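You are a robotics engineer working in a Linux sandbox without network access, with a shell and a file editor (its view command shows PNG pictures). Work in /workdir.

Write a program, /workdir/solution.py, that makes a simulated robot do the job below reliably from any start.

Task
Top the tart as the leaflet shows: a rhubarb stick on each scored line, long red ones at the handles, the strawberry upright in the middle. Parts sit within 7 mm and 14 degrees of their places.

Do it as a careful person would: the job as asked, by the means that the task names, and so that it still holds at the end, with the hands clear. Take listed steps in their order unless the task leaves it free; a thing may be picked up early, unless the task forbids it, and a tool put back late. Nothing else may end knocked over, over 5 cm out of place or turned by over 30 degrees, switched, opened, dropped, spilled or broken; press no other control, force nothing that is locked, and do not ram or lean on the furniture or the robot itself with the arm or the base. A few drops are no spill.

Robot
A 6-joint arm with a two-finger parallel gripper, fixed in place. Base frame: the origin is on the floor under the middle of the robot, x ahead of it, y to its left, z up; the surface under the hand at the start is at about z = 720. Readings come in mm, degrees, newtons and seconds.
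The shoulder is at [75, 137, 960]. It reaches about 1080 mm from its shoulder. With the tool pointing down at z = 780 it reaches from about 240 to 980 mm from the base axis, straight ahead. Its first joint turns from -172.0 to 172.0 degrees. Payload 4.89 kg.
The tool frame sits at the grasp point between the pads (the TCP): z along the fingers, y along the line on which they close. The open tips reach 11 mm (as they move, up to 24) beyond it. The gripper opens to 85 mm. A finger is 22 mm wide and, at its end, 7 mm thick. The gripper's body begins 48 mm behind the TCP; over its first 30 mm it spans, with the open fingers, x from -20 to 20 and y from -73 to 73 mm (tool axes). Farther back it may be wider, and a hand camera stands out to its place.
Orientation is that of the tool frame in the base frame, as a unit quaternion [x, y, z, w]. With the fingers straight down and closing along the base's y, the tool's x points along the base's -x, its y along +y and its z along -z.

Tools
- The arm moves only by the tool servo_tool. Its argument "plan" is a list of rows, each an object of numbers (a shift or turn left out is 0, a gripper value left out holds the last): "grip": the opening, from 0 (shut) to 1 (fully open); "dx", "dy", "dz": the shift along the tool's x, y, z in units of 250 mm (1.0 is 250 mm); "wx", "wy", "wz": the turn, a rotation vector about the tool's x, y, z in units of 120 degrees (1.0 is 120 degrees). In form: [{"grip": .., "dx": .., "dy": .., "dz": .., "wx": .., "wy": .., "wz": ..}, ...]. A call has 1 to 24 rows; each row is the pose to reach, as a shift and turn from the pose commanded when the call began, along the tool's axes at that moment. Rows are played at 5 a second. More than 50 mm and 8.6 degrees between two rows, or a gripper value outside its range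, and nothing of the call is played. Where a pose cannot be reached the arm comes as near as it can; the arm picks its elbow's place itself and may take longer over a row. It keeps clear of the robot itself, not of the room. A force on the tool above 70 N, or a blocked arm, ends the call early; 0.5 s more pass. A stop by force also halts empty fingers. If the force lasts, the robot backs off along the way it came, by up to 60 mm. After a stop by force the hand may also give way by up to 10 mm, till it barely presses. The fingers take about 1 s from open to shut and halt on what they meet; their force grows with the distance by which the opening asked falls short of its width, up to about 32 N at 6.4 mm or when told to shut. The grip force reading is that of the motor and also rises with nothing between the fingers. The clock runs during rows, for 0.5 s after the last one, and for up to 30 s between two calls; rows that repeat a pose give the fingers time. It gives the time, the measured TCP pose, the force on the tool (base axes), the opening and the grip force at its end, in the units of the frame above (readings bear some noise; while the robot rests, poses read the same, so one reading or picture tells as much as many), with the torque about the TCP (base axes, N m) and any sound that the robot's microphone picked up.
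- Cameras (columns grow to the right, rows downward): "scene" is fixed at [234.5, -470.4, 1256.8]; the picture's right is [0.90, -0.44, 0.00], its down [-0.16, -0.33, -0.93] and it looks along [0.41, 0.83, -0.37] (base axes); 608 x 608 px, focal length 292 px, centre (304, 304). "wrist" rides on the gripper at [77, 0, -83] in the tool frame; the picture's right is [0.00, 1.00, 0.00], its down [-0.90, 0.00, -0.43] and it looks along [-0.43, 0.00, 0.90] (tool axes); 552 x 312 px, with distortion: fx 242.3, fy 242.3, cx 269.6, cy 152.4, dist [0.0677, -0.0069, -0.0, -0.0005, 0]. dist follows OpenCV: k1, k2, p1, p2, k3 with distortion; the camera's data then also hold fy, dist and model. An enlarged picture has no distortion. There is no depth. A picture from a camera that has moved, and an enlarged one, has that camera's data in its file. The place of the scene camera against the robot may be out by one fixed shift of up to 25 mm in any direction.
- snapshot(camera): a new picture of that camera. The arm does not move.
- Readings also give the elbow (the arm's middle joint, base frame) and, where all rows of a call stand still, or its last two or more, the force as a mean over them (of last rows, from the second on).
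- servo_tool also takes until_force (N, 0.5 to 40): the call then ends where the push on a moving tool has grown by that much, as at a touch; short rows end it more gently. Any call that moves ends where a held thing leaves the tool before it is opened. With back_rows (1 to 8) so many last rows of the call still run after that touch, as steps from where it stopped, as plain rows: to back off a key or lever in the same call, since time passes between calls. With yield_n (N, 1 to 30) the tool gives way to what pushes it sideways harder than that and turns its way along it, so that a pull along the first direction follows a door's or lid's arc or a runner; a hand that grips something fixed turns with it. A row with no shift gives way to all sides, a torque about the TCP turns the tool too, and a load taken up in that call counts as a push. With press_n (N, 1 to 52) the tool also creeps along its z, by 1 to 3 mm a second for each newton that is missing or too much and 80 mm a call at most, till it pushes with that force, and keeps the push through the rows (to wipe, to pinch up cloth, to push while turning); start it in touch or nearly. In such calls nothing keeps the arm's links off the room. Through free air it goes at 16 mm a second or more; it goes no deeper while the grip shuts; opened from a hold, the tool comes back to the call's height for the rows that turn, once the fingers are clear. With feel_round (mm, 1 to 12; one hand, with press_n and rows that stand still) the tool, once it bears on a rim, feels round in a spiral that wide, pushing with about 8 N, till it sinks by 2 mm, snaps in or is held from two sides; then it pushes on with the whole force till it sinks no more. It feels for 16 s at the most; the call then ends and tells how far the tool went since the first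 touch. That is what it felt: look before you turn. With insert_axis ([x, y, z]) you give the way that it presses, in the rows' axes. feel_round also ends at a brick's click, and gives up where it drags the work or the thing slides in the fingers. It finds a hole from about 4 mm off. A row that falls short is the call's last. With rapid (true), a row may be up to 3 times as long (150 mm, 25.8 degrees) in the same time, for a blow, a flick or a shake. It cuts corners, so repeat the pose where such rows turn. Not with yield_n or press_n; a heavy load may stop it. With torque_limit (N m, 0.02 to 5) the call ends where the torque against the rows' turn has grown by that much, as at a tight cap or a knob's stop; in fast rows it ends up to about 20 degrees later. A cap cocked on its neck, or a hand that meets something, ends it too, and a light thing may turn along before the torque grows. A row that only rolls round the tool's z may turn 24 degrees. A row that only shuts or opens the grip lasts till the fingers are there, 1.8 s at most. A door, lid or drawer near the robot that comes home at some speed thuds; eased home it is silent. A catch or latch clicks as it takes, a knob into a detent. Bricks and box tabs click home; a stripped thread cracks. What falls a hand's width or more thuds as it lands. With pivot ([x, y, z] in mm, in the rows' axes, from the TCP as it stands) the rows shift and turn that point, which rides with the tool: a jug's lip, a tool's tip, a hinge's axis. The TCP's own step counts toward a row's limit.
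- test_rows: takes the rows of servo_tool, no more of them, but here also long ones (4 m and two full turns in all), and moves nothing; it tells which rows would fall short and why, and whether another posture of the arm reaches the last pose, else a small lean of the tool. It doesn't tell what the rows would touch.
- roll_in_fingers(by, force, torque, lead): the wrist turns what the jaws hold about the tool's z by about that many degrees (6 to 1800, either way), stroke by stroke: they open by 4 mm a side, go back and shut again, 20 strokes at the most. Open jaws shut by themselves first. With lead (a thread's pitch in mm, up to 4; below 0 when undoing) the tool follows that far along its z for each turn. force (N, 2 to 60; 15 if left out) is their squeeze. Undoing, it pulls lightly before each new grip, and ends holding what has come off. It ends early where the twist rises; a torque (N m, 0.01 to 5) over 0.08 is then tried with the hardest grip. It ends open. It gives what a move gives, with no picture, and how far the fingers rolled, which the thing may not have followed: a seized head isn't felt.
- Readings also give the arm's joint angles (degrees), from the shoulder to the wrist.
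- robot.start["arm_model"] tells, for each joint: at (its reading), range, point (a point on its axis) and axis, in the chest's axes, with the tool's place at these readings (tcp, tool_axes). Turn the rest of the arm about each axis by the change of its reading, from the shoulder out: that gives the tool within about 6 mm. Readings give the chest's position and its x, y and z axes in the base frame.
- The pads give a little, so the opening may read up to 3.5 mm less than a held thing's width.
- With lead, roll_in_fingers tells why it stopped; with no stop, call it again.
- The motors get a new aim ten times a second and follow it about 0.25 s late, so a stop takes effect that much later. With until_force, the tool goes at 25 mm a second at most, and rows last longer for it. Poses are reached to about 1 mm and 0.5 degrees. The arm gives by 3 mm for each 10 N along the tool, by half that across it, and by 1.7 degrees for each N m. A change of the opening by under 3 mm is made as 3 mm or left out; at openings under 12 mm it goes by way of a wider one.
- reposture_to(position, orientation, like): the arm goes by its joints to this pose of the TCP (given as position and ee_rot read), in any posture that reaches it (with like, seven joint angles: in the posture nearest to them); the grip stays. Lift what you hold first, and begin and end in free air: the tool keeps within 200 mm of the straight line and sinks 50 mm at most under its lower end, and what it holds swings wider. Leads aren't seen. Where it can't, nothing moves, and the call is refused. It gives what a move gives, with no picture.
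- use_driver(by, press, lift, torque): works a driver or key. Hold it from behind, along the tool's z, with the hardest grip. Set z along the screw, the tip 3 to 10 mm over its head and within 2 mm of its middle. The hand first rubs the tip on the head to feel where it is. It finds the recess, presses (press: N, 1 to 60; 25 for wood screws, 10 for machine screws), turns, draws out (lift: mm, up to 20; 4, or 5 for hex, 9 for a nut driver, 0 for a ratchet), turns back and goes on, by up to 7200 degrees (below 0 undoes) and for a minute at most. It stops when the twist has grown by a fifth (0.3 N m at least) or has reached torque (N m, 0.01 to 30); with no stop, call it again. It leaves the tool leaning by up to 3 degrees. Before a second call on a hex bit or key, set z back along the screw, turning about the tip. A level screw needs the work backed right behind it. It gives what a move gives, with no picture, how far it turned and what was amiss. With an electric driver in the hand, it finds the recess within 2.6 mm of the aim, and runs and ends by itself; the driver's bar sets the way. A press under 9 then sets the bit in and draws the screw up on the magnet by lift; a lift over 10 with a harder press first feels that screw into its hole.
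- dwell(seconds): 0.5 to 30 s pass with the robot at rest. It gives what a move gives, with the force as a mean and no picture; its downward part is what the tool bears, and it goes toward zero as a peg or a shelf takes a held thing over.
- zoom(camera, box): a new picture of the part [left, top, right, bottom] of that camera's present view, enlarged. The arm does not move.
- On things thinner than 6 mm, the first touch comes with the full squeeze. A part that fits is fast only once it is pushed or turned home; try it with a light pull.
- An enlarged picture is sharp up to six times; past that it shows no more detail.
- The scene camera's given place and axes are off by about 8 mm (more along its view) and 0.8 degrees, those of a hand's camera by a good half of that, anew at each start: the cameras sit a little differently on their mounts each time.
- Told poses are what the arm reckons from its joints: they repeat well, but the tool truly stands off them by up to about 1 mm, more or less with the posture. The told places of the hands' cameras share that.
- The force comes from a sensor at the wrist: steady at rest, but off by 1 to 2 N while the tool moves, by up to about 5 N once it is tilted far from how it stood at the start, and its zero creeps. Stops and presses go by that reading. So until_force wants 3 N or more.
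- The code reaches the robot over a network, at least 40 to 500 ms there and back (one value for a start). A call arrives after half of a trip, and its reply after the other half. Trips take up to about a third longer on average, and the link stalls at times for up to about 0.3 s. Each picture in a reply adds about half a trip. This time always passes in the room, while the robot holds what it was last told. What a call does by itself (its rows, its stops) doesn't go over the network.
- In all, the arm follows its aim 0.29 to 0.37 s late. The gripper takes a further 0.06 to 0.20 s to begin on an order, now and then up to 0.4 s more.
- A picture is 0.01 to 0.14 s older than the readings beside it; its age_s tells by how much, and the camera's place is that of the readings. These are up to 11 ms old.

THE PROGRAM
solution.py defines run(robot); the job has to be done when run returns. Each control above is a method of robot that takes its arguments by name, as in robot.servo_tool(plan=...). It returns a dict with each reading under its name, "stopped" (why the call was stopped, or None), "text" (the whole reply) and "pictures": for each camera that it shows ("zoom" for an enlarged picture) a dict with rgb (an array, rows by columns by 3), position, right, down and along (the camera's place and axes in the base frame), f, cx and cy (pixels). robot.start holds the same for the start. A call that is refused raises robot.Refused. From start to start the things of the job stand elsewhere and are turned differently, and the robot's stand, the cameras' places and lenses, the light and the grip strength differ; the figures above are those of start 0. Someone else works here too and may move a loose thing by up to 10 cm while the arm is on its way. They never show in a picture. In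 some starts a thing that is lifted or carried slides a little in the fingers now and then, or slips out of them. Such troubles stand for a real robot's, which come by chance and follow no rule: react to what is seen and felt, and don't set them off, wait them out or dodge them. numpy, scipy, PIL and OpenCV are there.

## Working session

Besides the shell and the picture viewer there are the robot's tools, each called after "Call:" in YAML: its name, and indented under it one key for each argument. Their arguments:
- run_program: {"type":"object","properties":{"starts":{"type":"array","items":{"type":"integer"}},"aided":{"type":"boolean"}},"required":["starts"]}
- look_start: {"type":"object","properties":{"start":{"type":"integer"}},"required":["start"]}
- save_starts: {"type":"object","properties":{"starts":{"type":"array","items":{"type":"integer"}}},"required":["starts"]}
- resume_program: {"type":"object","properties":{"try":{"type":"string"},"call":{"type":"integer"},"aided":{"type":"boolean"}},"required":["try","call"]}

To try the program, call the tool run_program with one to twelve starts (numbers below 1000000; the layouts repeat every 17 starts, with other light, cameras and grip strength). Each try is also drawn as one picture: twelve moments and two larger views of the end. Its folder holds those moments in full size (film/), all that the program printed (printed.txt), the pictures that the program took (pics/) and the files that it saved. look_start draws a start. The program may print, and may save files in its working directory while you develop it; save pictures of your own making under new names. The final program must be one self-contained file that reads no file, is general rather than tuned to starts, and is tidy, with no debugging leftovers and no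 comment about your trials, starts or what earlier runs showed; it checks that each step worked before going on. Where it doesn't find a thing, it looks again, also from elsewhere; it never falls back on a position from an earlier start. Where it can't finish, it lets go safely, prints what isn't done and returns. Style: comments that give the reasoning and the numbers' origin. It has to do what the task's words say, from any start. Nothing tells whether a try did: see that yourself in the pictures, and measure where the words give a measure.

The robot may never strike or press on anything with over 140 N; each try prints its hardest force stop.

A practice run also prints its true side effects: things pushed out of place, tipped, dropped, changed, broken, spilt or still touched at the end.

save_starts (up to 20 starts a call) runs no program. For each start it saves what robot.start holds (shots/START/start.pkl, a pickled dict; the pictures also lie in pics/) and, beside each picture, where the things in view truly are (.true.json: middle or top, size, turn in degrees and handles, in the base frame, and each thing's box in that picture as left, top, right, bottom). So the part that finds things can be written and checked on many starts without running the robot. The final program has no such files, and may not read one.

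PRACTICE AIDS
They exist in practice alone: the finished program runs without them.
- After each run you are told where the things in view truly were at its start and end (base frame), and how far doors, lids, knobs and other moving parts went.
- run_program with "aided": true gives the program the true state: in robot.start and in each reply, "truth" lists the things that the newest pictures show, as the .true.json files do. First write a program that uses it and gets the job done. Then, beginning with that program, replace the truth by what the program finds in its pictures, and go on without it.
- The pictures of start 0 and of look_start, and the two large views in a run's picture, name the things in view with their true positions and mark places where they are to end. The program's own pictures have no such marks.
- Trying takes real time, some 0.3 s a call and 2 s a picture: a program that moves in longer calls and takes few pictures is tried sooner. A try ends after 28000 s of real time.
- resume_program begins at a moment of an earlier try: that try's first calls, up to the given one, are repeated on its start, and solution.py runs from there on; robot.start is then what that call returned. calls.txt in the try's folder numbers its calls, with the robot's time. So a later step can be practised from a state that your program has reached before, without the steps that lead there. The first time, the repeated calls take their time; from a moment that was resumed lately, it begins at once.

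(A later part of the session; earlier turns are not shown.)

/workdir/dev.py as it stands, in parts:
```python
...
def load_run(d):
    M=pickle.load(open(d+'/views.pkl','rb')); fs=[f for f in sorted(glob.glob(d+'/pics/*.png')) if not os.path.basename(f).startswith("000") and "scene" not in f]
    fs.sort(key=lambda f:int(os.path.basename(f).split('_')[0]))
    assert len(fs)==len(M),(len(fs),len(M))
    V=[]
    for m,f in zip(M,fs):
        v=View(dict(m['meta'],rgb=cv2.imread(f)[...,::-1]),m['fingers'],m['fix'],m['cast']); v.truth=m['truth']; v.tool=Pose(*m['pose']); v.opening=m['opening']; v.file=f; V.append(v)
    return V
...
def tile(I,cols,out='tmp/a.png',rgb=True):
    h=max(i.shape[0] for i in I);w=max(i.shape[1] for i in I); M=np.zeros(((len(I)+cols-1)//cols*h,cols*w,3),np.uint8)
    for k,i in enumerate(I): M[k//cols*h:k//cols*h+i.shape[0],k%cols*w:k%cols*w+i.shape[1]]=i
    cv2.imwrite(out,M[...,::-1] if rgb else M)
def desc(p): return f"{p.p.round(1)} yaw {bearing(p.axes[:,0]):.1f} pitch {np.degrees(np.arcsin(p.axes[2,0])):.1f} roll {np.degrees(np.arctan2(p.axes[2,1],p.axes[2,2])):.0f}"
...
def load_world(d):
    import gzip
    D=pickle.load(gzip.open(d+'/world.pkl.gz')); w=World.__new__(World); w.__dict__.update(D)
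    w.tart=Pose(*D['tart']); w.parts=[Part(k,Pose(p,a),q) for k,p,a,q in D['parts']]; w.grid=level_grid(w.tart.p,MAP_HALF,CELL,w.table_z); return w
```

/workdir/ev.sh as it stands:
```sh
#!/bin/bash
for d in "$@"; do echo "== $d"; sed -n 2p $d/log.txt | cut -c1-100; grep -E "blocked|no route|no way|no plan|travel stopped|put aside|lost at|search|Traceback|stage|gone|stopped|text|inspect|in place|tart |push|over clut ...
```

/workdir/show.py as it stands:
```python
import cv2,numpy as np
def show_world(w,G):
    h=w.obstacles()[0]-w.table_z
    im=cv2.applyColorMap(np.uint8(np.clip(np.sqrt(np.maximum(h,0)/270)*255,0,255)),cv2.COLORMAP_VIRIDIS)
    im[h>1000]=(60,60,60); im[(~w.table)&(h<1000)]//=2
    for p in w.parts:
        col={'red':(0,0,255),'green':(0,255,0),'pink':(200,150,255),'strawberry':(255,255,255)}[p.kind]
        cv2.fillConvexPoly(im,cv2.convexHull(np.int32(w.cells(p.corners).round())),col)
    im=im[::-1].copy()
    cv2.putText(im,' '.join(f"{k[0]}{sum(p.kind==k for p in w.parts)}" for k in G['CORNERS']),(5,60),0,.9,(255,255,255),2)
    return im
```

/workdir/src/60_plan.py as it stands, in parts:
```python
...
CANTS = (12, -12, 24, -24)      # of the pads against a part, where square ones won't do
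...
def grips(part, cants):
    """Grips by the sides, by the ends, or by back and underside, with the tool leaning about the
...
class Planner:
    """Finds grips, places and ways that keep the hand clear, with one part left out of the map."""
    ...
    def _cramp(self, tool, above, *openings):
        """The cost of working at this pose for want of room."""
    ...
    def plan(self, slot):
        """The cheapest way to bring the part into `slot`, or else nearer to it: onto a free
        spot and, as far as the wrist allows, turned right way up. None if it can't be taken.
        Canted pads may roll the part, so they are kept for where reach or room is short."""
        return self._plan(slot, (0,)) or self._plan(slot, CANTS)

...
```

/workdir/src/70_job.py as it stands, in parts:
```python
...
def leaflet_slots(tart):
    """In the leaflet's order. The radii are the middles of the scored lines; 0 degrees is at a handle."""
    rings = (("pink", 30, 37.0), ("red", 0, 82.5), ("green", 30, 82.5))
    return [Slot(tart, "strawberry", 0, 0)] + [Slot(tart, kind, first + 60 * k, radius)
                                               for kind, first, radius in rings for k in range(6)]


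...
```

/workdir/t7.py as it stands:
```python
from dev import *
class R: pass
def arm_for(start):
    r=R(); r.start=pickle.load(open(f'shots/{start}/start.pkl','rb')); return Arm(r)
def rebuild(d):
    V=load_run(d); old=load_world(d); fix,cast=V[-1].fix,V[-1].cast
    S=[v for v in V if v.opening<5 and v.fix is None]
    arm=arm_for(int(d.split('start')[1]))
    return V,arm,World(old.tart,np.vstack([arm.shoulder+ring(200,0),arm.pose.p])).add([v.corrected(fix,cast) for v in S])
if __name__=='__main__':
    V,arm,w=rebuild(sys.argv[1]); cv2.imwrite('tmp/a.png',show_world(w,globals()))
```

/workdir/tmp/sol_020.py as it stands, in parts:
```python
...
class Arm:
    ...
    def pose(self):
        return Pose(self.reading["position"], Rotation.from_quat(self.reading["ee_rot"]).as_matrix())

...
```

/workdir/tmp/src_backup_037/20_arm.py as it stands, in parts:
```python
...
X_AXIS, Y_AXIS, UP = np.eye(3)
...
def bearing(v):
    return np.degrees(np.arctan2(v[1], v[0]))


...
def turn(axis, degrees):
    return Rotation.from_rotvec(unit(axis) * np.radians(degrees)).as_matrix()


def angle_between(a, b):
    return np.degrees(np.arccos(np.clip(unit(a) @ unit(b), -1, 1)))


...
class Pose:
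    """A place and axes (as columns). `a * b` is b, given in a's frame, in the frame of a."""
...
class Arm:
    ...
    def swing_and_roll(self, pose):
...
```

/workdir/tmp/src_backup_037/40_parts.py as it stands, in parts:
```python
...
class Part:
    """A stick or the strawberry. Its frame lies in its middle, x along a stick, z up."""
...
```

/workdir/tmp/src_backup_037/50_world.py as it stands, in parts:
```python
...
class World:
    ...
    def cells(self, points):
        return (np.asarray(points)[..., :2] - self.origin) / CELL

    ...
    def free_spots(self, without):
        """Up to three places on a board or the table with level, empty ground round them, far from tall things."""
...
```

Call:
run_program:
  starts: [90,91,93,94,101,126,150,113,102,105,112,114]

```text
start 90: the program ran to its end; ended at 763 s after 361 calls; force stops 0; side effects: none; picture: runs/041_start90/film.png
truly, at the start (base frame, mm): long red rhubarb stick middle [853.0, 102.0, 736.0], turned 77.0 degrees; long green rhubarb stick middle [608.0, 230.0, 736.0], turned 1.0 degrees; long red rhubarb stick middle [629.0, -294.0, 736.0], turned 124.0 degrees; long green rhubarb stick middle [778.0, 172.0, 736.0], turned -170.0 degrees; long red rhubarb stick middle [818.0, 234.0, 736.0], turned 109.0 degrees; long green rhubarb stick middle [695.0, -435.0, 736.0], turned -2.0 degrees; long red rhubarb stick middle [657.0, -379.0, 736.0], turned 69.0 degrees; long green rhubarb stick middle [703.0, 229.0, 736.0], turned 0.0 degrees; long red rhubarb stick middle [600.0, -435.0, 736.0], turned 8.0 degrees; long green rhubarb stick middle [532.0, -412.0, 733.0], turned -33.0 degrees; long red rhubarb stick middle [724.0, 119.0, 736.0], turned 29.0 degrees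; long green rhubarb stick middle [781.0, -363.0, 736.0], turned 178.0 degrees; short pink rhubarb stick middle [561.0, 23.0, 728.0], turned -59.0 degrees; short pink rhubarb stick middle [695.0, -321.0, 736.0], turned 5.0 degrees; short pink rhubarb stick middle [764.0, -310.0, 736.0], turned 142.0 degrees; short pink rhubarb stick middle [826.0, -430.0, 736.0], turned 53.0 degrees
truly, at the end (base frame, mm): long red rhubarb stick middle [811.0, -151.0, 750.0], turned 150.0 degrees; long green rhubarb stick middle [782.0, -38.0, 750.0], turned 61.0 degrees; long red rhubarb stick middle [669.0, -70.0, 750.0], turned -29.0 degrees; long green rhubarb stick middle [700.0, -39.0, 750.0], turned 120.0 degrees; long red rhubarb stick middle [811.0, -68.0, 750.0], turned 30.0 degrees; long green rhubarb stick middle [699.0, -182.0, 750.0], turned 60.0 degrees; long red rhubarb stick middle [668.0, -153.0, 750.0], turned 30.0 degrees; long green rhubarb stick middle [822.0, -110.0, 750.0], turned 0.0 degrees; long red rhubarb stick middle [740.0, -194.0, 750.0], turned 90.0 degrees; long green rhubarb stick middle [782.0, -181.0, 750.0], turned -60.0 degrees; long red rhubarb stick middle [739.0, -29.0, 750.0], turned 90.0 degrees; long green rhubarb stick middle [658.0, -111.0, 750.0], turned 180.0 degrees; short pink rhubarb stick middle [722.0, -79.0, 750.0], turned -60.0 degrees; short pink rhubarb stick middle [758.0, -79.0, 750.0], turned 61.0 degrees; short pink rhubarb stick middle [703.0, -110.0, 750.0], turned -180.0 degrees; short pink rhubarb stick middle [721.0, -142.0, 750.0], turned -120.0 degrees
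The tart is topped.
clock 761.8 calls 361 views 118 cpu 116

start 91: the program ran to its end; ended at 726 s after 335 calls; force stops 0; side effects: none; picture: runs/041_start91/film.png
truly, at the start (base frame, mm): long red rhubarb stick middle [500.0, 722.0, 736.0], turned -129.0 degrees; long green rhubarb stick middle [224.0, 629.0, 736.0], turned -169.0 degrees; long red rhubarb stick middle [581.0, 231.0, 736.0], turned -96.0 degrees; long green rhubarb stick middle [432.0, 712.0, 736.0], turned 36.0 degrees; long red rhubarb stick middle [392.0, 753.0, 736.0], turned 51.0 degrees; long green rhubarb stick middle [736.0, 215.0, 736.0], turned -154.0 degrees; long red rhubarb stick middle [677.0, 230.0, 736.0], turned 42.0 degrees; long green rhubarb stick middle [363.0, 695.0, 736.0], turned -47.0 degrees; long red rhubarb stick middle [606.0, 72.0, 732.0], turned -5.0 degrees; long green rhubarb stick middle [612.0, 161.0, 736.0], turned 44.0 degrees; long red rhubarb stick middle [358.0, 595.0, 736.0], turned -174.0 degrees; long green rhubarb stick middle [729.0, 315.0, 736.0], turned 136.0 degrees; short pink rhubarb stick middle [272.0, 435.0, 728.0], turned 9.0 degrees; short pink rhubarb stick middle [636.0, 269.0, 736.0], turned 52.0 degrees; short pink rhubarb stick middle [667.0, 317.0, 736.0], turned -12.0 degrees; short pink rhubarb stick middle [819.0, 275.0, 736.0], turned 177.0 degrees
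truly, at the end (base frame, mm): long red rhubarb stick middle [611.0, 466.0, 750.0], turned -165.0 degrees; long green rhubarb stick middle [589.0, 504.0, 750.0], turned 45.0 degrees; long red rhubarb stick middle [451.0, 424.0, 750.0], turned -165.0 degrees; long green rhubarb stick middle [610.0, 423.0, 750.0], turned -15.0 degrees; long red rhubarb stick middle [553.0, 525.0, 750.0], turned 75.0 degrees; long green rhubarb stick middle [508.0, 524.0, 750.0], turned 105.0 degrees; long red rhubarb stick middle [510.0, 366.0, 750.0], turned 75.0 degrees; long green rhubarb stick middle [450.0, 468.0, 750.0], turned -15.0 degrees; long red rhubarb stick middle [589.0, 386.0, 750.0], turned -45.0 degrees; long green rhubarb stick middle [551.0, 366.0, 750.0], turned 105.0 degrees; long red rhubarb stick middle [472.0, 504.0, 750.0], turned 135.0 degrees; long green rhubarb stick middle [473.0, 387.0, 750.0], turned -135.0 degrees; short pink rhubarb stick middle [539.0, 408.0, 750.0], turned -75.0 degrees; short pink rhubarb stick middle [504.0, 419.0, 750.0], turned 45.0 degrees; short pink rhubarb stick middle [495.0, 455.0, 750.0], turned -15.0 degrees; short pink rhubarb stick middle [521.0, 482.0, 750.0], turned -76.0 degrees
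The tart is topped.
clock 724.9 calls 335 views 119 cpu 129

start 93: the program ran to its end; ended at 851 s after 376 calls; force stops 0; side effects: none; picture: runs/041_start93/film.png
truly, at the start (base frame, mm): long red rhubarb stick middle [356.0, 751.0, 736.0], turned -21.0 degrees; long green rhubarb stick middle [139.0, 680.0, 736.0], turned -45.0 degrees; long red rhubarb stick middle [512.0, 286.0, 736.0], turned 114.0 degrees; long green rhubarb stick middle [369.0, 850.0, 734.0], turned 1.0 degrees; long red rhubarb stick middle [302.0, 821.0, 736.0], turned 50.0 degrees; long green rhubarb stick middle [661.0, 268.0, 736.0], turned 87.0 degrees; long red rhubarb stick middle [642.0, 330.0, 736.0], turned 38.0 degrees; long green rhubarb stick middle [196.0, 777.0, 735.0], turned -109.0 degrees; long red rhubarb stick middle [611.0, 223.0, 736.0], turned 51.0 degrees; long green rhubarb stick middle [572.0, 265.0, 736.0], turned 40.0 degrees; long red rhubarb stick middle [317.0, 729.0, 736.0], turned 130.0 degrees; long green rhubarb stick middle [711.0, 395.0, 736.0], turned 43.0 degrees; short pink rhubarb stick middle [249.0, 670.0, 736.0], turned 162.0 degrees; short pink rhubarb stick middle [583.0, 349.0, 736.0], turned -124.0 degrees; short pink rhubarb stick middle [742.0, 457.0, 735.0], turned -155.0 degrees; short pink rhubarb stick middle [260.0, 753.0, 736.0], turned -28.0 degrees
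truly, at the end (base frame, mm): long red rhubarb stick middle [416.0, 530.0, 750.0], turned 15.0 degrees; long green rhubarb stick middle [474.0, 633.0, 750.0], turned -75.0 degrees; long red rhubarb stick middle [472.0, 471.0, 750.0], turned 75.0 degrees; long green rhubarb stick middle [415.0, 573.0, 750.0], turned -15.0 degrees; long red rhubarb stick middle [517.0, 632.0, 750.0], turned 75.0 degrees; long green rhubarb stick middle [574.0, 529.0, 750.0], turned -15.0 degrees; long red rhubarb stick middle [554.0, 491.0, 750.0], turned 134.0 degrees; long green rhubarb stick middle [555.0, 610.0, 750.0], turned -135.0 degrees; long red rhubarb stick middle [576.0, 572.0, 750.0], turned 15.0 degrees; long green rhubarb stick middle [438.0, 494.0, 750.0], turned 45.0 degrees; long red rhubarb stick middle [437.0, 609.0, 750.0], turned 135.0 degrees; long green rhubarb stick middle [515.0, 473.0, 750.0], turned 105.0 degrees; short pink rhubarb stick middle [468.0, 524.0, 750.0], turned -135.0 degrees; short pink rhubarb stick middle [460.0, 560.0, 750.0], turned 165.0 degrees; short pink rhubarb stick middle [505.0, 516.0, 750.0], turned -75.0 degrees; short pink rhubarb stick middle [485.0, 586.0, 750.0], turned 105.0 degrees
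The tart is topped.
clock 850.5 calls 376 views 114 cpu 122

start 94: the program ran to its end; ended at 1013 s after 399 calls; force stops 0; side effects: none; picture: runs/041_start94/film.png
truly, at the start (base frame, mm): long red rhubarb stick middle [288.0, 709.0, 736.0], turned -148.0 degrees; long green rhubarb stick middle [63.0, 693.0, 736.0], turned 77.0 degrees; long red rhubarb stick middle [405.0, 329.0, 728.0], turned -171.0 degrees; long green rhubarb stick middle [262.0, 767.0, 736.0], turned 36.0 degrees; long red rhubarb stick middle [382.0, 857.0, 728.0], turned -125.0 degrees; long green rhubarb stick middle [621.0, 304.0, 736.0], turned 45.0 degrees; long red rhubarb stick middle [559.0, 339.0, 736.0], turned -92.0 degrees; long green rhubarb stick middle [123.0, 728.0, 736.0], turned 139.0 degrees; long red rhubarb stick middle [580.0, 248.0, 736.0], turned -36.0 degrees; long green rhubarb stick middle [502.0, 185.0, 728.0], turned -4.0 degrees; long red rhubarb stick middle [258.0, 641.0, 736.0], turned 43.0 degrees; long green rhubarb stick middle [672.0, 436.0, 736.0], turned -38.0 degrees; short pink rhubarb stick middle [199.0, 585.0, 736.0], turned 96.0 degrees; short pink rhubarb stick middle [560.0, 423.0, 736.0], turned 153.0 degrees; short pink rhubarb stick middle [602.0, 451.0, 736.0], turned 52.0 degrees; short pink rhubarb stick middle [729.0, 398.0, 736.0], turned 161.0 degrees
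truly, at the end (base frame, mm): long red rhubarb stick middle [345.0, 530.0, 750.0], turned -165.0 degrees; long green rhubarb stick middle [393.0, 412.0, 744.0], turned 89.0 degrees; long red rhubarb stick middle [403.0, 472.0, 750.0], turned -105.0 degrees; long green rhubarb stick middle [345.0, 573.0, 750.0], turned -15.0 degrees; long red rhubarb stick middle [446.0, 632.0, 750.0], turned -105.0 degrees; long green rhubarb stick middle [367.0, 494.0, 750.0], turned 45.0 degrees; long red rhubarb stick middle [483.0, 492.0, 750.0], turned -46.0 degrees; long green rhubarb stick middle [482.0, 610.0, 750.0], turned 45.0 degrees; long red rhubarb stick middle [506.0, 573.0, 750.0], turned 16.0 degrees; long green rhubarb stick middle [505.0, 529.0, 750.0], turned 165.0 degrees; long red rhubarb stick middle [366.0, 610.0, 750.0], turned -45.0 degrees; long green rhubarb stick middle [445.0, 471.0, 750.0], turned 105.0 degrees; short pink rhubarb stick middle [388.0, 561.0, 750.0], turned 165.0 degrees; short pink rhubarb stick middle [398.0, 526.0, 750.0], turned 45.0 degrees; short pink rhubarb stick middle [434.0, 514.0, 750.0], turned 105.0 degrees; short pink rhubarb stick middle [460.0, 542.0, 750.0], turned 164.0 degrees
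Not done: the green stick 330 degrees from the handle
clock 1012.3 calls 399 views 145 cpu 208

start 101: the program ran to its end; ended at 779 s after 349 calls; force stops 0; side effects: none; picture: runs/041_start101/film.png
truly, at the start (base frame, mm): long red rhubarb stick middle [425.0, 669.0, 736.0], turned -120.0 degrees; long green rhubarb stick middle [123.0, 597.0, 733.0], turned 23.0 degrees; long red rhubarb stick middle [540.0, 215.0, 736.0], turned 85.0 degrees; long green rhubarb stick middle [397.0, 753.0, 736.0], turned -88.0 degrees; long red rhubarb stick middle [315.0, 794.0, 736.0], turned 179.0 degrees; long green rhubarb stick middle [711.0, 266.0, 736.0], turned -49.0 degrees; long red rhubarb stick middle [632.0, 264.0, 736.0], turned 15.0 degrees; long green rhubarb stick middle [271.0, 710.0, 736.0], turned 11.0 degrees; long red rhubarb stick middle [632.0, 161.0, 736.0], turned 55.0 degrees; long green rhubarb stick middle [591.0, 200.0, 736.0], turned 44.0 degrees; long red rhubarb stick middle [300.0, 589.0, 736.0], turned -49.0 degrees; long green rhubarb stick middle [743.0, 376.0, 736.0], turned -175.0 degrees; short pink rhubarb stick middle [256.0, 502.0, 736.0], turned -166.0 degrees; short pink rhubarb stick middle [683.0, 344.0, 736.0], turned 9.0 degrees; short pink rhubarb stick middle [670.0, 417.0, 736.0], turned 49.0 degrees; short pink rhubarb stick middle [761.0, 301.0, 736.0], turned 45.0 degrees
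truly, at the end (base frame, mm): long red rhubarb stick middle [437.0, 540.0, 750.0], turned -45.0 degrees; long green rhubarb stick middle [473.0, 561.0, 750.0], turned 105.0 degrees; long red rhubarb stick middle [473.0, 400.0, 750.0], turned 75.0 degrees; long green rhubarb stick middle [554.0, 540.0, 750.0], turned -135.0 degrees; long red rhubarb stick middle [517.0, 560.0, 750.0], turned 75.0 degrees; long green rhubarb stick middle [575.0, 460.0, 750.0], turned -15.0 degrees; long red rhubarb stick middle [555.0, 423.0, 750.0], turned -45.0 degrees; long green rhubarb stick middle [416.0, 503.0, 750.0], turned -15.0 degrees; long red rhubarb stick middle [575.0, 503.0, 750.0], turned 15.0 degrees; long green rhubarb stick middle [436.0, 422.0, 750.0], turned 45.0 degrees; long red rhubarb stick middle [415.0, 459.0, 750.0], turned 15.0 degrees; long green rhubarb stick middle [517.0, 401.0, 750.0], turned 106.0 degrees; short pink rhubarb stick middle [458.0, 490.0, 750.0], turned 165.0 degrees; short pink rhubarb stick middle [504.0, 446.0, 750.0], turned 105.0 degrees; short pink rhubarb stick middle [469.0, 456.0, 750.0], turned 45.0 degrees; short pink rhubarb stick middle [532.0, 472.0, 750.0], turned -15.0 degrees
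The tart is topped.
clock 778.6 calls 349 views 111 cpu 114

start 126: the program ran to its end; ended at 833 s after 337 calls; force stops 0; side effects: none; picture: runs/041_start126/film.png
truly, at the start (base frame, mm): long green rhubarb stick middle [220.0, 561.0, 736.0], turned 113.0 degrees; long red rhubarb stick middle [616.0, 162.0, 736.0], turned 53.0 degrees; long green rhubarb stick middle [411.0, 635.0, 736.0], turned 36.0 degrees; long red rhubarb stick middle [370.0, 699.0, 736.0], turned 147.0 degrees; long green rhubarb stick middle [763.0, 149.0, 736.0], turned 43.0 degrees; long red rhubarb stick middle [740.0, 207.0, 736.0], turned -155.0 degrees; long green rhubarb stick middle [311.0, 663.0, 736.0], turned 24.0 degrees; long red rhubarb stick middle [721.0, 109.0, 736.0], turned -72.0 degrees; long green rhubarb stick middle [656.0, 122.0, 736.0], turned 42.0 degrees; long red rhubarb stick middle [435.0, 512.0, 732.0], turned 39.0 degrees; long green rhubarb stick middle [815.0, 267.0, 736.0], turned 86.0 degrees; short pink rhubarb stick middle [643.0, 239.0, 736.0], turned 147.0 degrees; short pink rhubarb stick middle [716.0, 284.0, 736.0], turned -121.0 degrees; strawberry middle [460.0, 255.0, 734.0], turned 109.0 degrees; chalk sign middle [792.0, 21.0, 748.0], turned -45.0 degrees; pastry board middle [727.0, 192.0, 724.0], turned -45.0 degrees
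truly, at the end (base frame, mm): long red rhubarb stick middle [506.0, 468.0, 750.0], turned 135.0 degrees; long green rhubarb stick middle [545.0, 490.0, 750.0], turned -75.0 degrees; long red rhubarb stick middle [543.0, 330.0, 750.0], turned 75.0 degrees; long green rhubarb stick middle [485.0, 432.0, 750.0], turned -15.0 degrees; long red rhubarb stick middle [586.0, 489.0, 750.0], turned 76.0 degrees; long green rhubarb stick middle [645.0, 388.0, 750.0], turned 165.0 degrees; long red rhubarb stick middle [626.0, 352.0, 750.0], turned 135.0 degrees; long green rhubarb stick middle [623.0, 470.0, 750.0], turned 45.0 degrees; long red rhubarb stick middle [644.0, 432.0, 750.0], turned 15.0 degrees; long green rhubarb stick middle [507.0, 353.0, 750.0], turned 45.0 degrees; long red rhubarb stick middle [485.0, 390.0, 750.0], turned 15.0 degrees; long green rhubarb stick middle [586.0, 331.0, 750.0], turned 105.0 degrees; short pink rhubarb stick middle [531.0, 421.0, 750.0], turned 165.0 degrees; short pink rhubarb stick middle [576.0, 374.0, 750.0], turned 106.0 degrees; short pink rhubarb stick middle [540.0, 385.0, 750.0], turned -135.0 degrees; short pink rhubarb stick middle [555.0, 445.0, 750.0], turned 105.0 degrees
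The tart is topped.
clock 831.2 calls 337 views 114 cpu 127

start 150: the program ran to its end; ended at 967 s after 382 calls; force stops 0; side effects: none; picture: runs/041_start150/film.png
truly, at the start (base frame, mm): long red rhubarb stick middle [321.0, 640.0, 736.0], turned 86.0 degrees; long green rhubarb stick middle [76.0, 570.0, 736.0], turned -129.0 degrees; long red rhubarb stick middle [315.0, 353.0, 728.0], turned 57.0 degrees; long green rhubarb stick middle [302.0, 708.0, 736.0], turned -83.0 degrees; long red rhubarb stick middle [250.0, 771.0, 736.0], turned 151.0 degrees; long green rhubarb stick middle [643.0, 239.0, 736.0], turned 54.0 degrees; long red rhubarb stick middle [605.0, 257.0, 736.0], turned -135.0 degrees; long green rhubarb stick middle [150.0, 732.0, 734.0], turned -2.0 degrees; long red rhubarb stick middle [519.0, 110.0, 735.0], turned 12.0 degrees; long green rhubarb stick middle [515.0, 192.0, 736.0], turned 42.0 degrees; long red rhubarb stick middle [243.0, 598.0, 736.0], turned 52.0 degrees; long green rhubarb stick middle [649.0, 327.0, 736.0], turned 44.0 degrees; short pink rhubarb stick middle [235.0, 531.0, 734.0], turned -45.0 degrees; short pink rhubarb stick middle [528.0, 334.0, 736.0], turned 75.0 degrees; short pink rhubarb stick middle [570.0, 378.0, 736.0], turned -135.0 degrees; short pink rhubarb stick middle [689.0, 287.0, 736.0], turned 43.0 degrees
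truly, at the end (base frame, mm): long red rhubarb stick middle [366.0, 540.0, 750.0], turned 134.0 degrees; long green rhubarb stick middle [483.0, 539.0, 750.0], turned -135.0 degrees; long red rhubarb stick middle [344.0, 460.0, 750.0], turned 15.0 degrees; long green rhubarb stick middle [344.0, 503.0, 750.0], turned -15.0 degrees; long red rhubarb stick middle [504.0, 502.0, 750.0], turned -165.0 degrees; long green rhubarb stick middle [504.0, 459.0, 750.0], turned -15.0 degrees; long red rhubarb stick middle [403.0, 403.0, 750.0], turned -106.0 degrees; long green rhubarb stick middle [404.0, 560.0, 750.0], turned -74.0 degrees; long red rhubarb stick middle [446.0, 561.0, 750.0], turned 74.0 degrees; long green rhubarb stick middle [366.0, 424.0, 750.0], turned 44.0 degrees; long red rhubarb stick middle [482.0, 422.0, 750.0], turned 134.0 degrees; long green rhubarb stick middle [445.0, 401.0, 750.0], turned 104.0 degrees; short pink rhubarb stick middle [389.0, 492.0, 750.0], turned -15.0 degrees; short pink rhubarb stick middle [397.0, 455.0, 750.0], turned 45.0 degrees; short pink rhubarb stick middle [433.0, 446.0, 750.0], turned -76.0 degrees; short pink rhubarb stick middle [460.0, 472.0, 750.0], turned -15.0 degrees
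The tart is topped.
clock 964.7 calls 382 views 117 cpu 132

start 113: the program ran to its end; ended at 876 s after 375 calls; force stops 0; side effects: none; picture: runs/041_start113/film.png
truly, at the start (base frame, mm): long red rhubarb stick middle [383.0, 676.0, 736.0], turned 57.0 degrees; long green rhubarb stick middle [140.0, 571.0, 736.0], turned 14.0 degrees; long red rhubarb stick middle [448.0, 302.0, 728.0], turned 115.0 degrees; long green rhubarb stick middle [342.0, 732.0, 736.0], turned -1.0 degrees; long red rhubarb stick middle [269.0, 754.0, 736.0], turned 25.0 degrees; long green rhubarb stick middle [693.0, 219.0, 736.0], turned 43.0 degrees; long red rhubarb stick middle [652.0, 260.0, 736.0], turned 40.0 degrees; long green rhubarb stick middle [155.0, 654.0, 733.0], turned -153.0 degrees; long red rhubarb stick middle [643.0, 175.0, 736.0], turned 38.0 degrees; long green rhubarb stick middle [585.0, 192.0, 736.0], turned 42.0 degrees; long red rhubarb stick middle [337.0, 628.0, 736.0], turned -117.0 degrees; long green rhubarb stick middle [750.0, 388.0, 735.0], turned 100.0 degrees; short pink rhubarb stick middle [218.0, 447.0, 728.0], turned 132.0 degrees; short pink rhubarb stick middle [596.0, 285.0, 736.0], turned 10.0 degrees; short pink rhubarb stick middle [663.0, 335.0, 736.0], turned 130.0 degrees; short pink rhubarb stick middle [783.0, 310.0, 736.0], turned 123.0 degrees
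truly, at the end (base frame, mm): long red rhubarb stick middle [554.0, 423.0, 750.0], turned 135.0 degrees; long green rhubarb stick middle [473.0, 559.0, 750.0], turned -75.0 degrees; long red rhubarb stick middle [415.0, 459.0, 750.0], turned -165.0 degrees; long green rhubarb stick middle [415.0, 500.0, 750.0], turned -15.0 degrees; long red rhubarb stick middle [576.0, 502.0, 750.0], turned 15.0 degrees; long green rhubarb stick middle [575.0, 459.0, 750.0], turned -15.0 degrees; long red rhubarb stick middle [475.0, 400.0, 750.0], turned 75.0 degrees; long green rhubarb stick middle [555.0, 539.0, 750.0], turned -135.0 degrees; long red rhubarb stick middle [517.0, 561.0, 750.0], turned 75.0 degrees; long green rhubarb stick middle [438.0, 422.0, 750.0], turned 45.0 degrees; long red rhubarb stick middle [436.0, 540.0, 750.0], turned -45.0 degrees; long green rhubarb stick middle [518.0, 402.0, 750.0], turned 105.0 degrees; short pink rhubarb stick middle [506.0, 445.0, 750.0], turned 105.0 degrees; short pink rhubarb stick middle [460.0, 489.0, 750.0], turned -15.0 degrees; short pink rhubarb stick middle [471.0, 454.0, 750.0], turned -135.0 degrees; short pink rhubarb stick middle [531.0, 470.0, 750.0], turned -14.0 degrees
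The tart is topped.
clock 874.9 calls 375 views 117 cpu 117

start 102: the program ran to its end; ended at 855 s after 365 calls; force stops 0; side effects: none; picture: runs/041_start102/film.png
truly, at the start (base frame, mm): long red rhubarb stick middle [416.0, 630.0, 736.0], turned 51.0 degrees; long green rhubarb stick middle [210.0, 614.0, 736.0], turned 162.0 degrees; long red rhubarb stick middle [532.0, 148.0, 733.0], turned 32.0 degrees; long green rhubarb stick middle [496.0, 735.0, 728.0], turned 134.0 degrees; long red rhubarb stick middle [421.0, 785.0, 728.0], turned -34.0 degrees; long green rhubarb stick middle [737.0, 173.0, 736.0], turned 78.0 degrees; long red rhubarb stick middle [703.0, 212.0, 736.0], turned -137.0 degrees; long green rhubarb stick middle [238.0, 675.0, 734.0], turned -22.0 degrees; long red rhubarb stick middle [615.0, 46.0, 728.0], turned 143.0 degrees; long green rhubarb stick middle [637.0, 159.0, 736.0], turned -141.0 degrees; long red rhubarb stick middle [349.0, 563.0, 736.0], turned 52.0 degrees; long green rhubarb stick middle [793.0, 283.0, 736.0], turned -22.0 degrees; short pink rhubarb stick middle [319.0, 487.0, 736.0], turned -172.0 degrees; short pink rhubarb stick middle [640.0, 250.0, 736.0], turned 85.0 degrees; short pink rhubarb stick middle [732.0, 332.0, 736.0], turned 72.0 degrees; short pink rhubarb stick middle [791.0, 220.0, 736.0], turned -37.0 degrees
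truly, at the end (base frame, mm): long red rhubarb stick middle [473.0, 505.0, 750.0], turned 134.0 degrees; long green rhubarb stick middle [589.0, 504.0, 750.0], turned 45.0 degrees; long red rhubarb stick middle [509.0, 366.0, 750.0], turned 74.0 degrees; long green rhubarb stick middle [451.0, 467.0, 750.0], turned 165.0 degrees; long red rhubarb stick middle [610.0, 466.0, 750.0], turned 15.0 degrees; long green rhubarb stick middle [609.0, 424.0, 750.0], turned 165.0 degrees; long red rhubarb stick middle [589.0, 386.0, 750.0], turned 135.0 degrees; long green rhubarb stick middle [509.0, 526.0, 750.0], turned -75.0 degrees; long red rhubarb stick middle [552.0, 525.0, 750.0], turned 74.0 degrees; long green rhubarb stick middle [472.0, 387.0, 750.0], turned -136.0 degrees; long red rhubarb stick middle [450.0, 424.0, 750.0], turned 15.0 degrees; long green rhubarb stick middle [552.0, 366.0, 750.0], turned 105.0 degrees; short pink rhubarb stick middle [495.0, 456.0, 750.0], turned 165.0 degrees; short pink rhubarb stick middle [504.0, 419.0, 750.0], turned 45.0 degrees; short pink rhubarb stick middle [540.0, 410.0, 750.0], turned -75.0 degrees; short pink rhubarb stick middle [566.0, 435.0, 750.0], turned -15.0 degrees
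The tart is topped.
clock 854.7 calls 365 views 116 cpu 120

start 105: the program ran to its end; ended at 884 s after 383 calls; force stops 0; side effects: none; picture: runs/041_start105/film.png
truly, at the start (base frame, mm): long red rhubarb stick middle [447.0, 683.0, 736.0], turned 39.0 degrees; long green rhubarb stick middle [145.0, 692.0, 728.0], turned 36.0 degrees; long red rhubarb stick middle [563.0, 270.0, 736.0], turned -69.0 degrees; long red rhubarb stick middle [347.0, 811.0, 736.0], turned 157.0 degrees; long green rhubarb stick middle [728.0, 255.0, 736.0], turned 43.0 degrees; long red rhubarb stick middle [688.0, 295.0, 736.0], turned 40.0 degrees; long green rhubarb stick middle [245.0, 676.0, 736.0], turned -139.0 degrees; long red rhubarb stick middle [661.0, 188.0, 736.0], turned 53.0 degrees; long green rhubarb stick middle [621.0, 228.0, 736.0], turned 42.0 degrees; long red rhubarb stick middle [308.0, 606.0, 736.0], turned 27.0 degrees; long green rhubarb stick middle [824.0, 401.0, 731.0], turned 149.0 degrees; short pink rhubarb stick middle [235.0, 545.0, 736.0], turned -120.0 degrees; short pink rhubarb stick middle [642.0, 317.0, 736.0], turned 4.0 degrees; short pink rhubarb stick middle [285.0, 647.0, 736.0], turned 4.0 degrees; short pink rhubarb stick middle [196.0, 595.0, 736.0], turned 137.0 degrees; strawberry middle [310.0, 476.0, 734.0], turned 79.0 degrees
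truly, at the end (base frame, mm): long red rhubarb stick middle [473.0, 576.0, 750.0], turned -45.0 degrees; long green rhubarb stick middle [509.0, 597.0, 750.0], turned 105.0 degrees; long red rhubarb stick middle [510.0, 437.0, 750.0], turned -105.0 degrees; long green rhubarb stick middle [590.0, 575.0, 750.0], turned -135.0 degrees; long red rhubarb stick middle [551.0, 597.0, 750.0], turned 75.0 degrees; long green rhubarb stick middle [551.0, 438.0, 750.0], turned 105.0 degrees; long red rhubarb stick middle [590.0, 458.0, 750.0], turned 136.0 degrees; long green rhubarb stick middle [452.0, 538.0, 750.0], turned 165.0 degrees; long red rhubarb stick middle [611.0, 538.0, 750.0], turned 15.0 degrees; long green rhubarb stick middle [472.0, 459.0, 750.0], turned 45.0 degrees; long red rhubarb stick middle [451.0, 497.0, 750.0], turned 15.0 degrees; long green rhubarb stick middle [609.0, 495.0, 750.0], turned 165.0 degrees; short pink rhubarb stick middle [557.0, 543.0, 750.0], turned -135.0 degrees; short pink rhubarb stick middle [504.0, 491.0, 750.0], turned 45.0 degrees; short pink rhubarb stick middle [496.0, 527.0, 750.0], turned 165.0 degrees; short pink rhubarb stick middle [539.0, 481.0, 750.0], turned 105.0 degrees
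The tart is topped.
clock 882.6 calls 383 views 122 cpu 115

start 112: the program ran to its end; ended at 893 s after 416 calls; force stops 0; side effects: none; picture: runs/041_start112/film.png
truly, at the start (base frame, mm): long red rhubarb stick middle [601.0, 710.0, 728.0], turned 141.0 degrees; long green rhubarb stick middle [195.0, 577.0, 728.0], turned 127.0 degrees; long red rhubarb stick middle [558.0, 227.0, 728.0], turned 20.0 degrees; long green rhubarb stick middle [458.0, 766.0, 736.0], turned 30.0 degrees; long red rhubarb stick middle [367.0, 841.0, 728.0], turned 55.0 degrees; long green rhubarb stick middle [810.0, 272.0, 736.0], turned 42.0 degrees; long red rhubarb stick middle [733.0, 318.0, 736.0], turned 72.0 degrees; long green rhubarb stick middle [349.0, 739.0, 736.0], turned -122.0 degrees; long red rhubarb stick middle [741.0, 206.0, 736.0], turned 52.0 degrees; long green rhubarb stick middle [646.0, 225.0, 735.0], turned 16.0 degrees; long red rhubarb stick middle [399.0, 609.0, 736.0], turned 166.0 degrees; long green rhubarb stick middle [825.0, 362.0, 736.0], turned -132.0 degrees; short pink rhubarb stick middle [351.0, 449.0, 728.0], turned 147.0 degrees; short pink rhubarb stick middle [718.0, 430.0, 728.0], turned -126.0 degrees; short pink rhubarb stick middle [786.0, 440.0, 736.0], turned 147.0 degrees; short pink rhubarb stick middle [891.0, 365.0, 736.0], turned -163.0 degrees
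truly, at the end (base frame, mm): long red rhubarb stick middle [646.0, 504.0, 750.0], turned -165.0 degrees; long green rhubarb stick middle [545.0, 561.0, 750.0], turned 105.0 degrees; long red rhubarb stick middle [487.0, 459.0, 750.0], turned 15.0 degrees; long green rhubarb stick middle [625.0, 540.0, 750.0], turned 45.0 degrees; long red rhubarb stick middle [589.0, 561.0, 750.0], turned 75.0 degrees; long green rhubarb stick middle [646.0, 459.0, 750.0], turned -15.0 degrees; long red rhubarb stick middle [546.0, 401.0, 750.0], turned 75.0 degrees; long green rhubarb stick middle [486.0, 502.0, 750.0], turned 165.0 degrees; long red rhubarb stick middle [626.0, 423.0, 750.0], turned 135.0 degrees; long green rhubarb stick middle [508.0, 422.0, 750.0], turned 45.0 degrees; long red rhubarb stick middle [507.0, 539.0, 750.0], turned 135.0 degrees; long green rhubarb stick middle [589.0, 401.0, 750.0], turned -74.0 degrees; short pink rhubarb stick middle [531.0, 490.0, 750.0], turned 165.0 degrees; short pink rhubarb stick middle [541.0, 455.0, 750.0], turned -135.0 degrees; short pink rhubarb stick middle [576.0, 444.0, 750.0], turned 105.0 degrees; short pink rhubarb stick middle [555.0, 518.0, 750.0], turned 105.0 degrees
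The tart is topped.
clock 892.3 calls 416 views 134 cpu 136

start 114: the program ran to its end; ended at 750 s after 367 calls; force stops 0; side effects: none; picture: runs/041_start114/film.png
truly, at the start (base frame, mm): long red rhubarb stick middle [457.0, 751.0, 728.0], turned -53.0 degrees; long green rhubarb stick middle [230.0, 581.0, 736.0], turned -147.0 degrees; long red rhubarb stick middle [505.0, 150.0, 728.0], turned -37.0 degrees; long green rhubarb stick middle [372.0, 663.0, 736.0], turned 38.0 degrees; long red rhubarb stick middle [425.0, 724.0, 728.0], turned 132.0 degrees; long green rhubarb stick middle [728.0, 184.0, 736.0], turned 43.0 degrees; long red rhubarb stick middle [688.0, 224.0, 736.0], turned 40.0 degrees; long green rhubarb stick middle [224.0, 655.0, 734.0], turned 95.0 degrees; long red rhubarb stick middle [689.0, 134.0, 736.0], turned -30.0 degrees; long green rhubarb stick middle [592.0, 128.0, 736.0], turned 93.0 degrees; long red rhubarb stick middle [402.0, 592.0, 736.0], turned 118.0 degrees; long green rhubarb stick middle [816.0, 353.0, 728.0], turned -57.0 degrees; short pink rhubarb stick middle [304.0, 509.0, 736.0], turned 159.0 degrees; short pink rhubarb stick middle [633.0, 285.0, 736.0], turned -39.0 degrees; short pink rhubarb stick middle [715.0, 332.0, 736.0], turned 50.0 degrees; short pink rhubarb stick middle [795.0, 251.0, 736.0], turned 43.0 degrees
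truly, at the end (base frame, mm): long red rhubarb stick middle [611.0, 469.0, 750.0], turned 15.0 degrees; long green rhubarb stick middle [590.0, 506.0, 750.0], turned -134.0 degrees; long red rhubarb stick middle [451.0, 425.0, 750.0], turned 15.0 degrees; long green rhubarb stick middle [452.0, 466.0, 750.0], turned -15.0 degrees; long red rhubarb stick middle [551.0, 524.0, 750.0], turned 75.0 degrees; long green rhubarb stick middle [553.0, 365.0, 750.0], turned 105.0 degrees; long red rhubarb stick middle [510.0, 367.0, 750.0], turned 75.0 degrees; long green rhubarb stick middle [510.0, 524.0, 750.0], turned 105.0 degrees; long red rhubarb stick middle [591.0, 386.0, 750.0], turned -45.0 degrees; long green rhubarb stick middle [472.0, 386.0, 750.0], turned 46.0 degrees; long red rhubarb stick middle [471.0, 503.0, 750.0], turned 135.0 degrees; long green rhubarb stick middle [608.0, 424.0, 750.0], turned 165.0 degrees; short pink rhubarb stick middle [497.0, 455.0, 750.0], turned 166.0 degrees; short pink rhubarb stick middle [505.0, 420.0, 750.0], turned 45.0 degrees; short pink rhubarb stick middle [540.0, 410.0, 750.0], turned 105.0 degrees; short pink rhubarb stick middle [568.0, 436.0, 750.0], turned -15.0 degrees
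The tart is topped.
clock 749.1 calls 367 views 115 cpu 107
```

```bash
cd /workdir; ./ev.sh runs/041_* | grep -vE "parts|calibrated|stage|inspect|tart \(|== .*xx"; echo; awk '/lost at/{f=1} f' runs/041_start94/log.txt | grep -vE "check|in hand|touch" | cut -c1-170 | tail -70
```

```text
== runs/041_start101
== runs/041_start102
== runs/041_start105
== runs/041_start112
[540s c249 v76]   no plan
[771s c355 v111]   in place already
== runs/041_start113
[433s c185 v59]   blocked on the way down [-0.1  0.6  2.8] [-0.2, -0.2, 0.9]
== runs/041_start114
== runs/041_start126
[283s c119 v45]   over clutter [870.4 114.5 888.6] 2 108 [ 912.  -121.8 1148.6] 505 0
== runs/041_start150
[804s c316 v96]   stopped: stopped in row 2: the held thing left the tool; the commanded pose is now the measured one [153.9, 730.6, 758.4]
[807s c318 v96]   stopped: stopped in row 3: the held thing left the tool; the commanded pose is now the measured one [153.8, 730.0, 772.5]
== runs/041_start90
[270s c127 v44] search pink
== runs/041_start91
[628s c291 v94] search green
[714s c325 v111]   in place already
== runs/041_start93
== runs/041_start94
[764s c310 v94]   stopped: stopped in row 9: the held thing left the tool; the commanded pose is now the measured one [406.2, 517.3, 832.1]
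[764s c310 v94]   travel stopped [406.2 517.3 832.1] [0.0, 0.0, 0.4]
[764s c310 v94]   lost at [406.2 517.3 832.1] 13.1
[775s c317 v99] search green
[804s c330 v107] search green
[830s c343 v115] search green
[848s c347 v117]   over clutter [400.  383.7 761.6] 1 41 [500.  383.7 881.6] 180 -20
[858s c349 v118]   over clutter [400.  383.7 761.6] 1 41 [ 500.   383.7 1021.6] 180 0
[870s c351 v119]   over clutter [400.  383.7 761.6] 1 41 [570.  383.7 951.6] 180 -20
[905s c359 v123]   no plan
[964s c381 v133]   no plan
[989s c390 v139]   gone or other kind

[764s c310 v94]   lost at [406.2 517.3 832.1] 13.1
[764s c310 v94] inspect
[767s c312 v95]   tart (array([ 0.2, -0.1,  0. ]), np.float64(0.0))
[775s c317 v99]   tart (array([ 0. , -0.1,  0. ]), np.float64(0.0))
[775s c317 v99] search green
[782s c319 v100] slot green 330 try 4 part green [399.  414.  728.8] 0.65
[788s c321 v101]   fit green 1 0.3 [383.5 414.9 762.7] y-126 p-0 r0  cert 0.5 cover [0.67]
[792s c323 v102]   fit green 2 0.15 [381.9 416.1 766.4] y-118 p0 r57  cert 1.9 cover [0.62, 0.26]
[792s c323 v102] inspect
[796s c325 v103]   tart (array([0.2, 0.2, 0. ]), np.float64(0.0))
[804s c330 v107]   tart (array([ 0.1, -0. ,  0. ]), np.float64(0.0))
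[804s c330 v107] search green
[808s c332 v108] slot green 330 try 6 part green [402.7 412.7 728.8] 0.59
[816s c334 v109]   fit green 1 0.27 [386.1 419.1 762.7] y-129 p-0 r0  cert 3.8 cover [0.63]
[819s c336 v110]   fit green 2 0.18 [386.2 418.8 762.7] y51 p0 r-0  cert 1.2 cover [0.63, 0.28]
[819s c336 v110] inspect
[823s c338 v111]   tart (array([ 0.1, -0. ,  0. ]), np.float64(0.0))
[830s c343 v115]   tart (array([-0.1, -0. ,  0. ]), np.float64(0.0))
[830s c343 v115] search green
[838s c345 v116] slot green 330 try 8 part green [395.9 414.4 728.8] 0.68
[848s c347 v117]   fit green 1 0.43 [404.6 407.8 762.7] y118 p-0 r0  cert 0.8 cover [0.73]
[848s c347 v117]   over clutter [400.  383.7 761.6] 1 41 [500.  383.7 881.6] 180 -20
[858s c349 v118]   over clutter [400.  383.7 761.6] 1 41 [ 500.   383.7 1021.6] 180 0
[870s c351 v119]   over clutter [400.  383.7 761.6] 1 41 [570.  383.7 951.6] 180 -20
[894s c355 v121]   fit green 2 0.87 [393.3 412.8 745.9] y89 p47 r-0  cert 14.8 cover [0.89, 0.86]
[899s c357 v122]   fit green 3 0.86 [393.4 412.7 746.1] y89 p47 r-0  cert 18.0 cover [0.89, 0.86, 0.8]
[905s c359 v123]   fit green 4 0.82 [393.3 412.6 745.9] y89 p47 r0  cert 21.6 cover [0.9, 0.86, 0.8, 0.91]
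[905s c359 v123]   no plan
[905s c359 v123] inspect
[911s c361 v124]   tart (array([-0. ,  0.3,  0. ]), np.float64(0.0))
[919s c366 v128]   tart (array([-0. ,  0.1,  0. ]), np.float64(0.0))
[919s c366 v128] slot green 330 try 9 part green [402.7 409.8 762.8] 0.75
[929s c368 v129]   fit green 1 0.41 [396.  400.  762.7] y95 p-0 r-0  cert 0.5 cover [0.76]
[936s c370 v129]   cramped 12
[940s c373 v130]   fit green 2 0.87 [393.6 412.7 744.8] y89 p47 r0  cert 7.1 cover [0.91, 0.79]
[951s c377 v131]   fit green 3 0.52 [394.1 412.7 744.8] y88 p46 r20  cert 3.0 cover [0.87, 0.79, 0.72]
[957s c379 v132]   fit green 4 0.51 [394.1 412.6 745.4] y88 p47 r23  cert 6.3 cover [0.84, 0.79, 0.71, 0.87]
[964s c381 v133]   fit green 5 0.86 [393.6 412.6 745.1] y89 p47 r0  cert 25.3 cover [0.91, 0.79, 0.73, 0.87, 0.92]
[964s c381 v133]   no plan
[964s c381 v133] inspect
[972s c383 v134]   tart (array([-0.1,  0.1,  0. ]), np.float64(0.0))
[979s c388 v138]   tart (array([-0.2, -0.2,  0. ]), np.float64(0.0))
[979s c388 v138] slot green 330 try 10 part green [395.6 403.  762.8] 0.75
[989s c390 v139]   gone or other kind
[996s c392 v140] inspect
[1004s c394 v141]   tart (array([0.1, 0.2, 0. ]), np.float64(0.0))
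[1012s c399 v145]   tart (array([-0. ,  0.1,  0. ]), np.float64(0.0))
[1012s c399 v145] drift [0.7 1.2 2.4]
```

View /workdir/runs/041_start94/film.png

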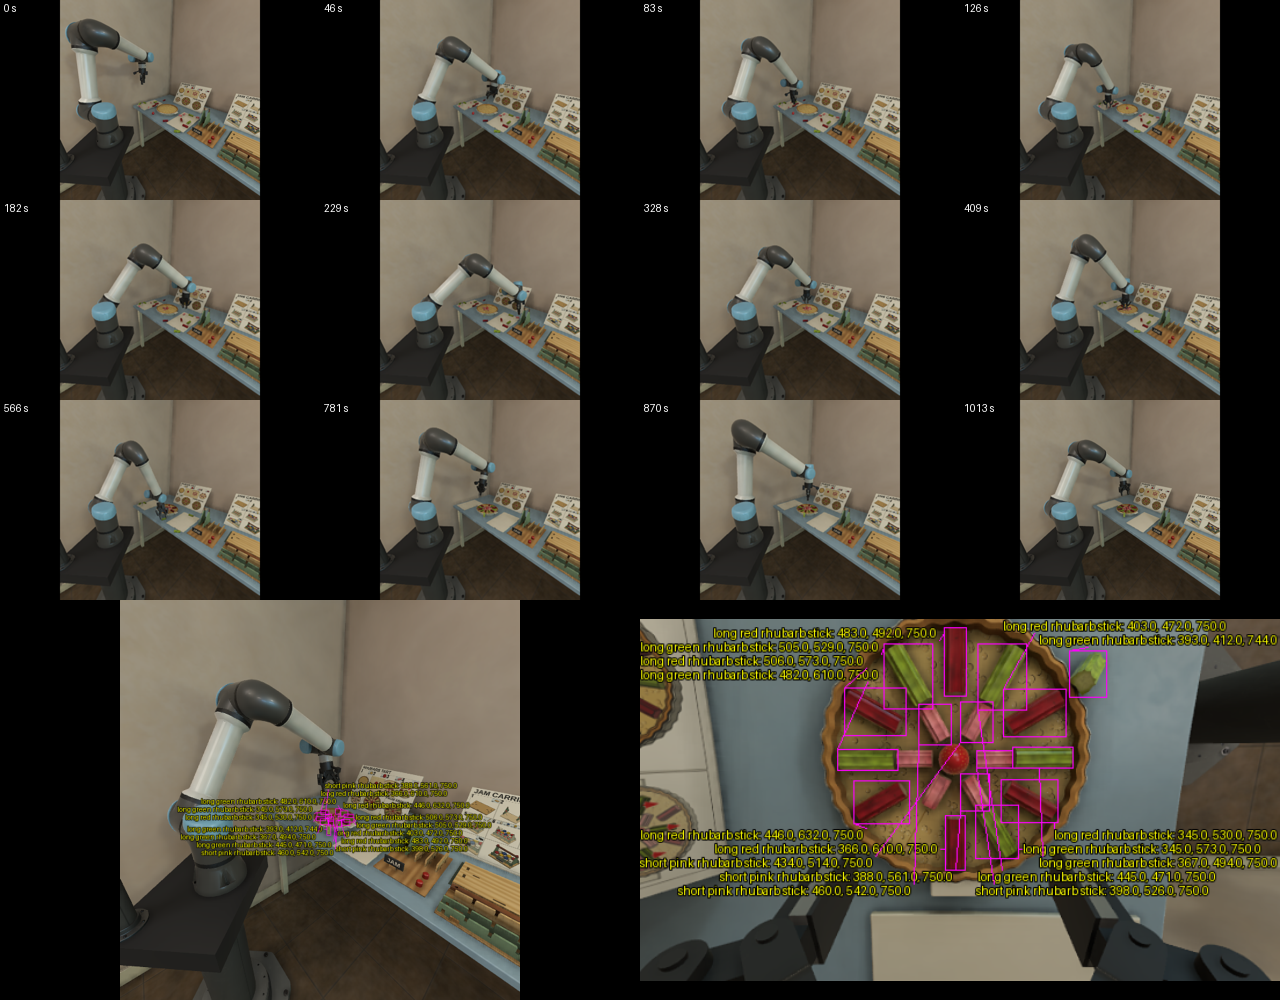

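```bash
cd /workdir; cat > t27.py <<'E'
from dev import *
from t7 import arm_for
d='runs/041_start94'
V=load_run(d); w=load_world(d); arm=arm_for(9); slots=leaflet_slots(w.tart)
w.parts=[]
for s in slots:
    if not (s.kind=='green' and s.angle==330):
        p=Part(s.kind,s.pose); p.placed=True; w.parts.append(p)
p=Part('green',Pose([393.3,412.6,745.9],turn(UP,89)@turn(Y_AXIS,-47))); w.parts.append(p); print(desc(p.pose), w.tart.p)
if __name__=='__main__':
    im=show_world(w,globals()); c=w.cells(p.pose.p).astype(int); y=im.shape[0]-1-c[1]
    crop=im[y-130:y+70,c[0]-100:c[0]+100]
    tile([cv2.resize(crop,None,fx=2.76,fy=2.76,interpolation=cv2.INTER_NEAREST)[...,::-1]]+[V[k].rgb for k in (100,101,116,120,121,122,138)],3)
    P=Planner(arm,w,p); from collections import Counter
    G=list(grips(p,(0,*CANTS))); ok=[g for g in G if np.isfinite(P._cramp(g.tool,g.above,g.opening,g.width))]
    print(len(G),len(ok))
    def dg(g): return f"lean {angle_between(g.tool.axes[:,2],-UP):.0f} leanaz {bearing(g.tool.axes[:,2]):.0f} yaw {arm.swing_and_roll(g.tool)[1]:.0f} w {g.width:.0f} o {g.opening:.0f} cost {g.cost:.1f} inhand {g.in_hand.p}"
    for g in sorted(ok,key=lambda g:g.cost)[:10]: print(dg(g))
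    print(P.plan(slots[-1].pose), w.free_spots(p))
E
python3 t27.py
```

```text
[393.3 412.6 745.9] yaw 89.0 pitch 47.0 roll 0 [424.96 551.5  742.73]
4200 687
lean 0 leanaz 0 yaw 89 w 19 o 31 cost 0.6 inhand [-8.    0.   18.42]
lean 0 leanaz 0 yaw -91 w 19 o 31 cost 0.6 inhand [ 8.    0.   18.42]
lean 10 leanaz -91 yaw 89 w 19 o 31 cost 0.9 inhand [-8.    0.   18.42]
lean 10 leanaz 89 yaw 89 w 19 o 31 cost 0.9 inhand [-8.    0.   18.42]
lean 10 leanaz 89 yaw -91 w 19 o 31 cost 0.9 inhand [ 8.    0.   18.42]
lean 10 leanaz -91 yaw -91 w 19 o 31 cost 0.9 inhand [ 8.    0.   18.42]
lean 0 leanaz 0 yaw 89 w 19 o 31 cost 1.1 inhand [-8.    0.   20.62]
lean 0 leanaz 0 yaw -91 w 19 o 31 cost 1.1 inhand [ 8.    0.   20.62]
lean 20 leanaz 89 yaw 89 w 19 o 31 cost 1.2 inhand [-8.    0.   18.42]
lean 20 leanaz -91 yaw 89 w 19 o 31 cost 1.2 inhand [-8.    0.   18.42]
<dev.Plan object at 0x7f8fecf72ea0> [array([388.96, 357.5 , 720.73]), array([230.96, 515.5 , 720.73]), array([578.96, 411.5 , 728.73])]
```

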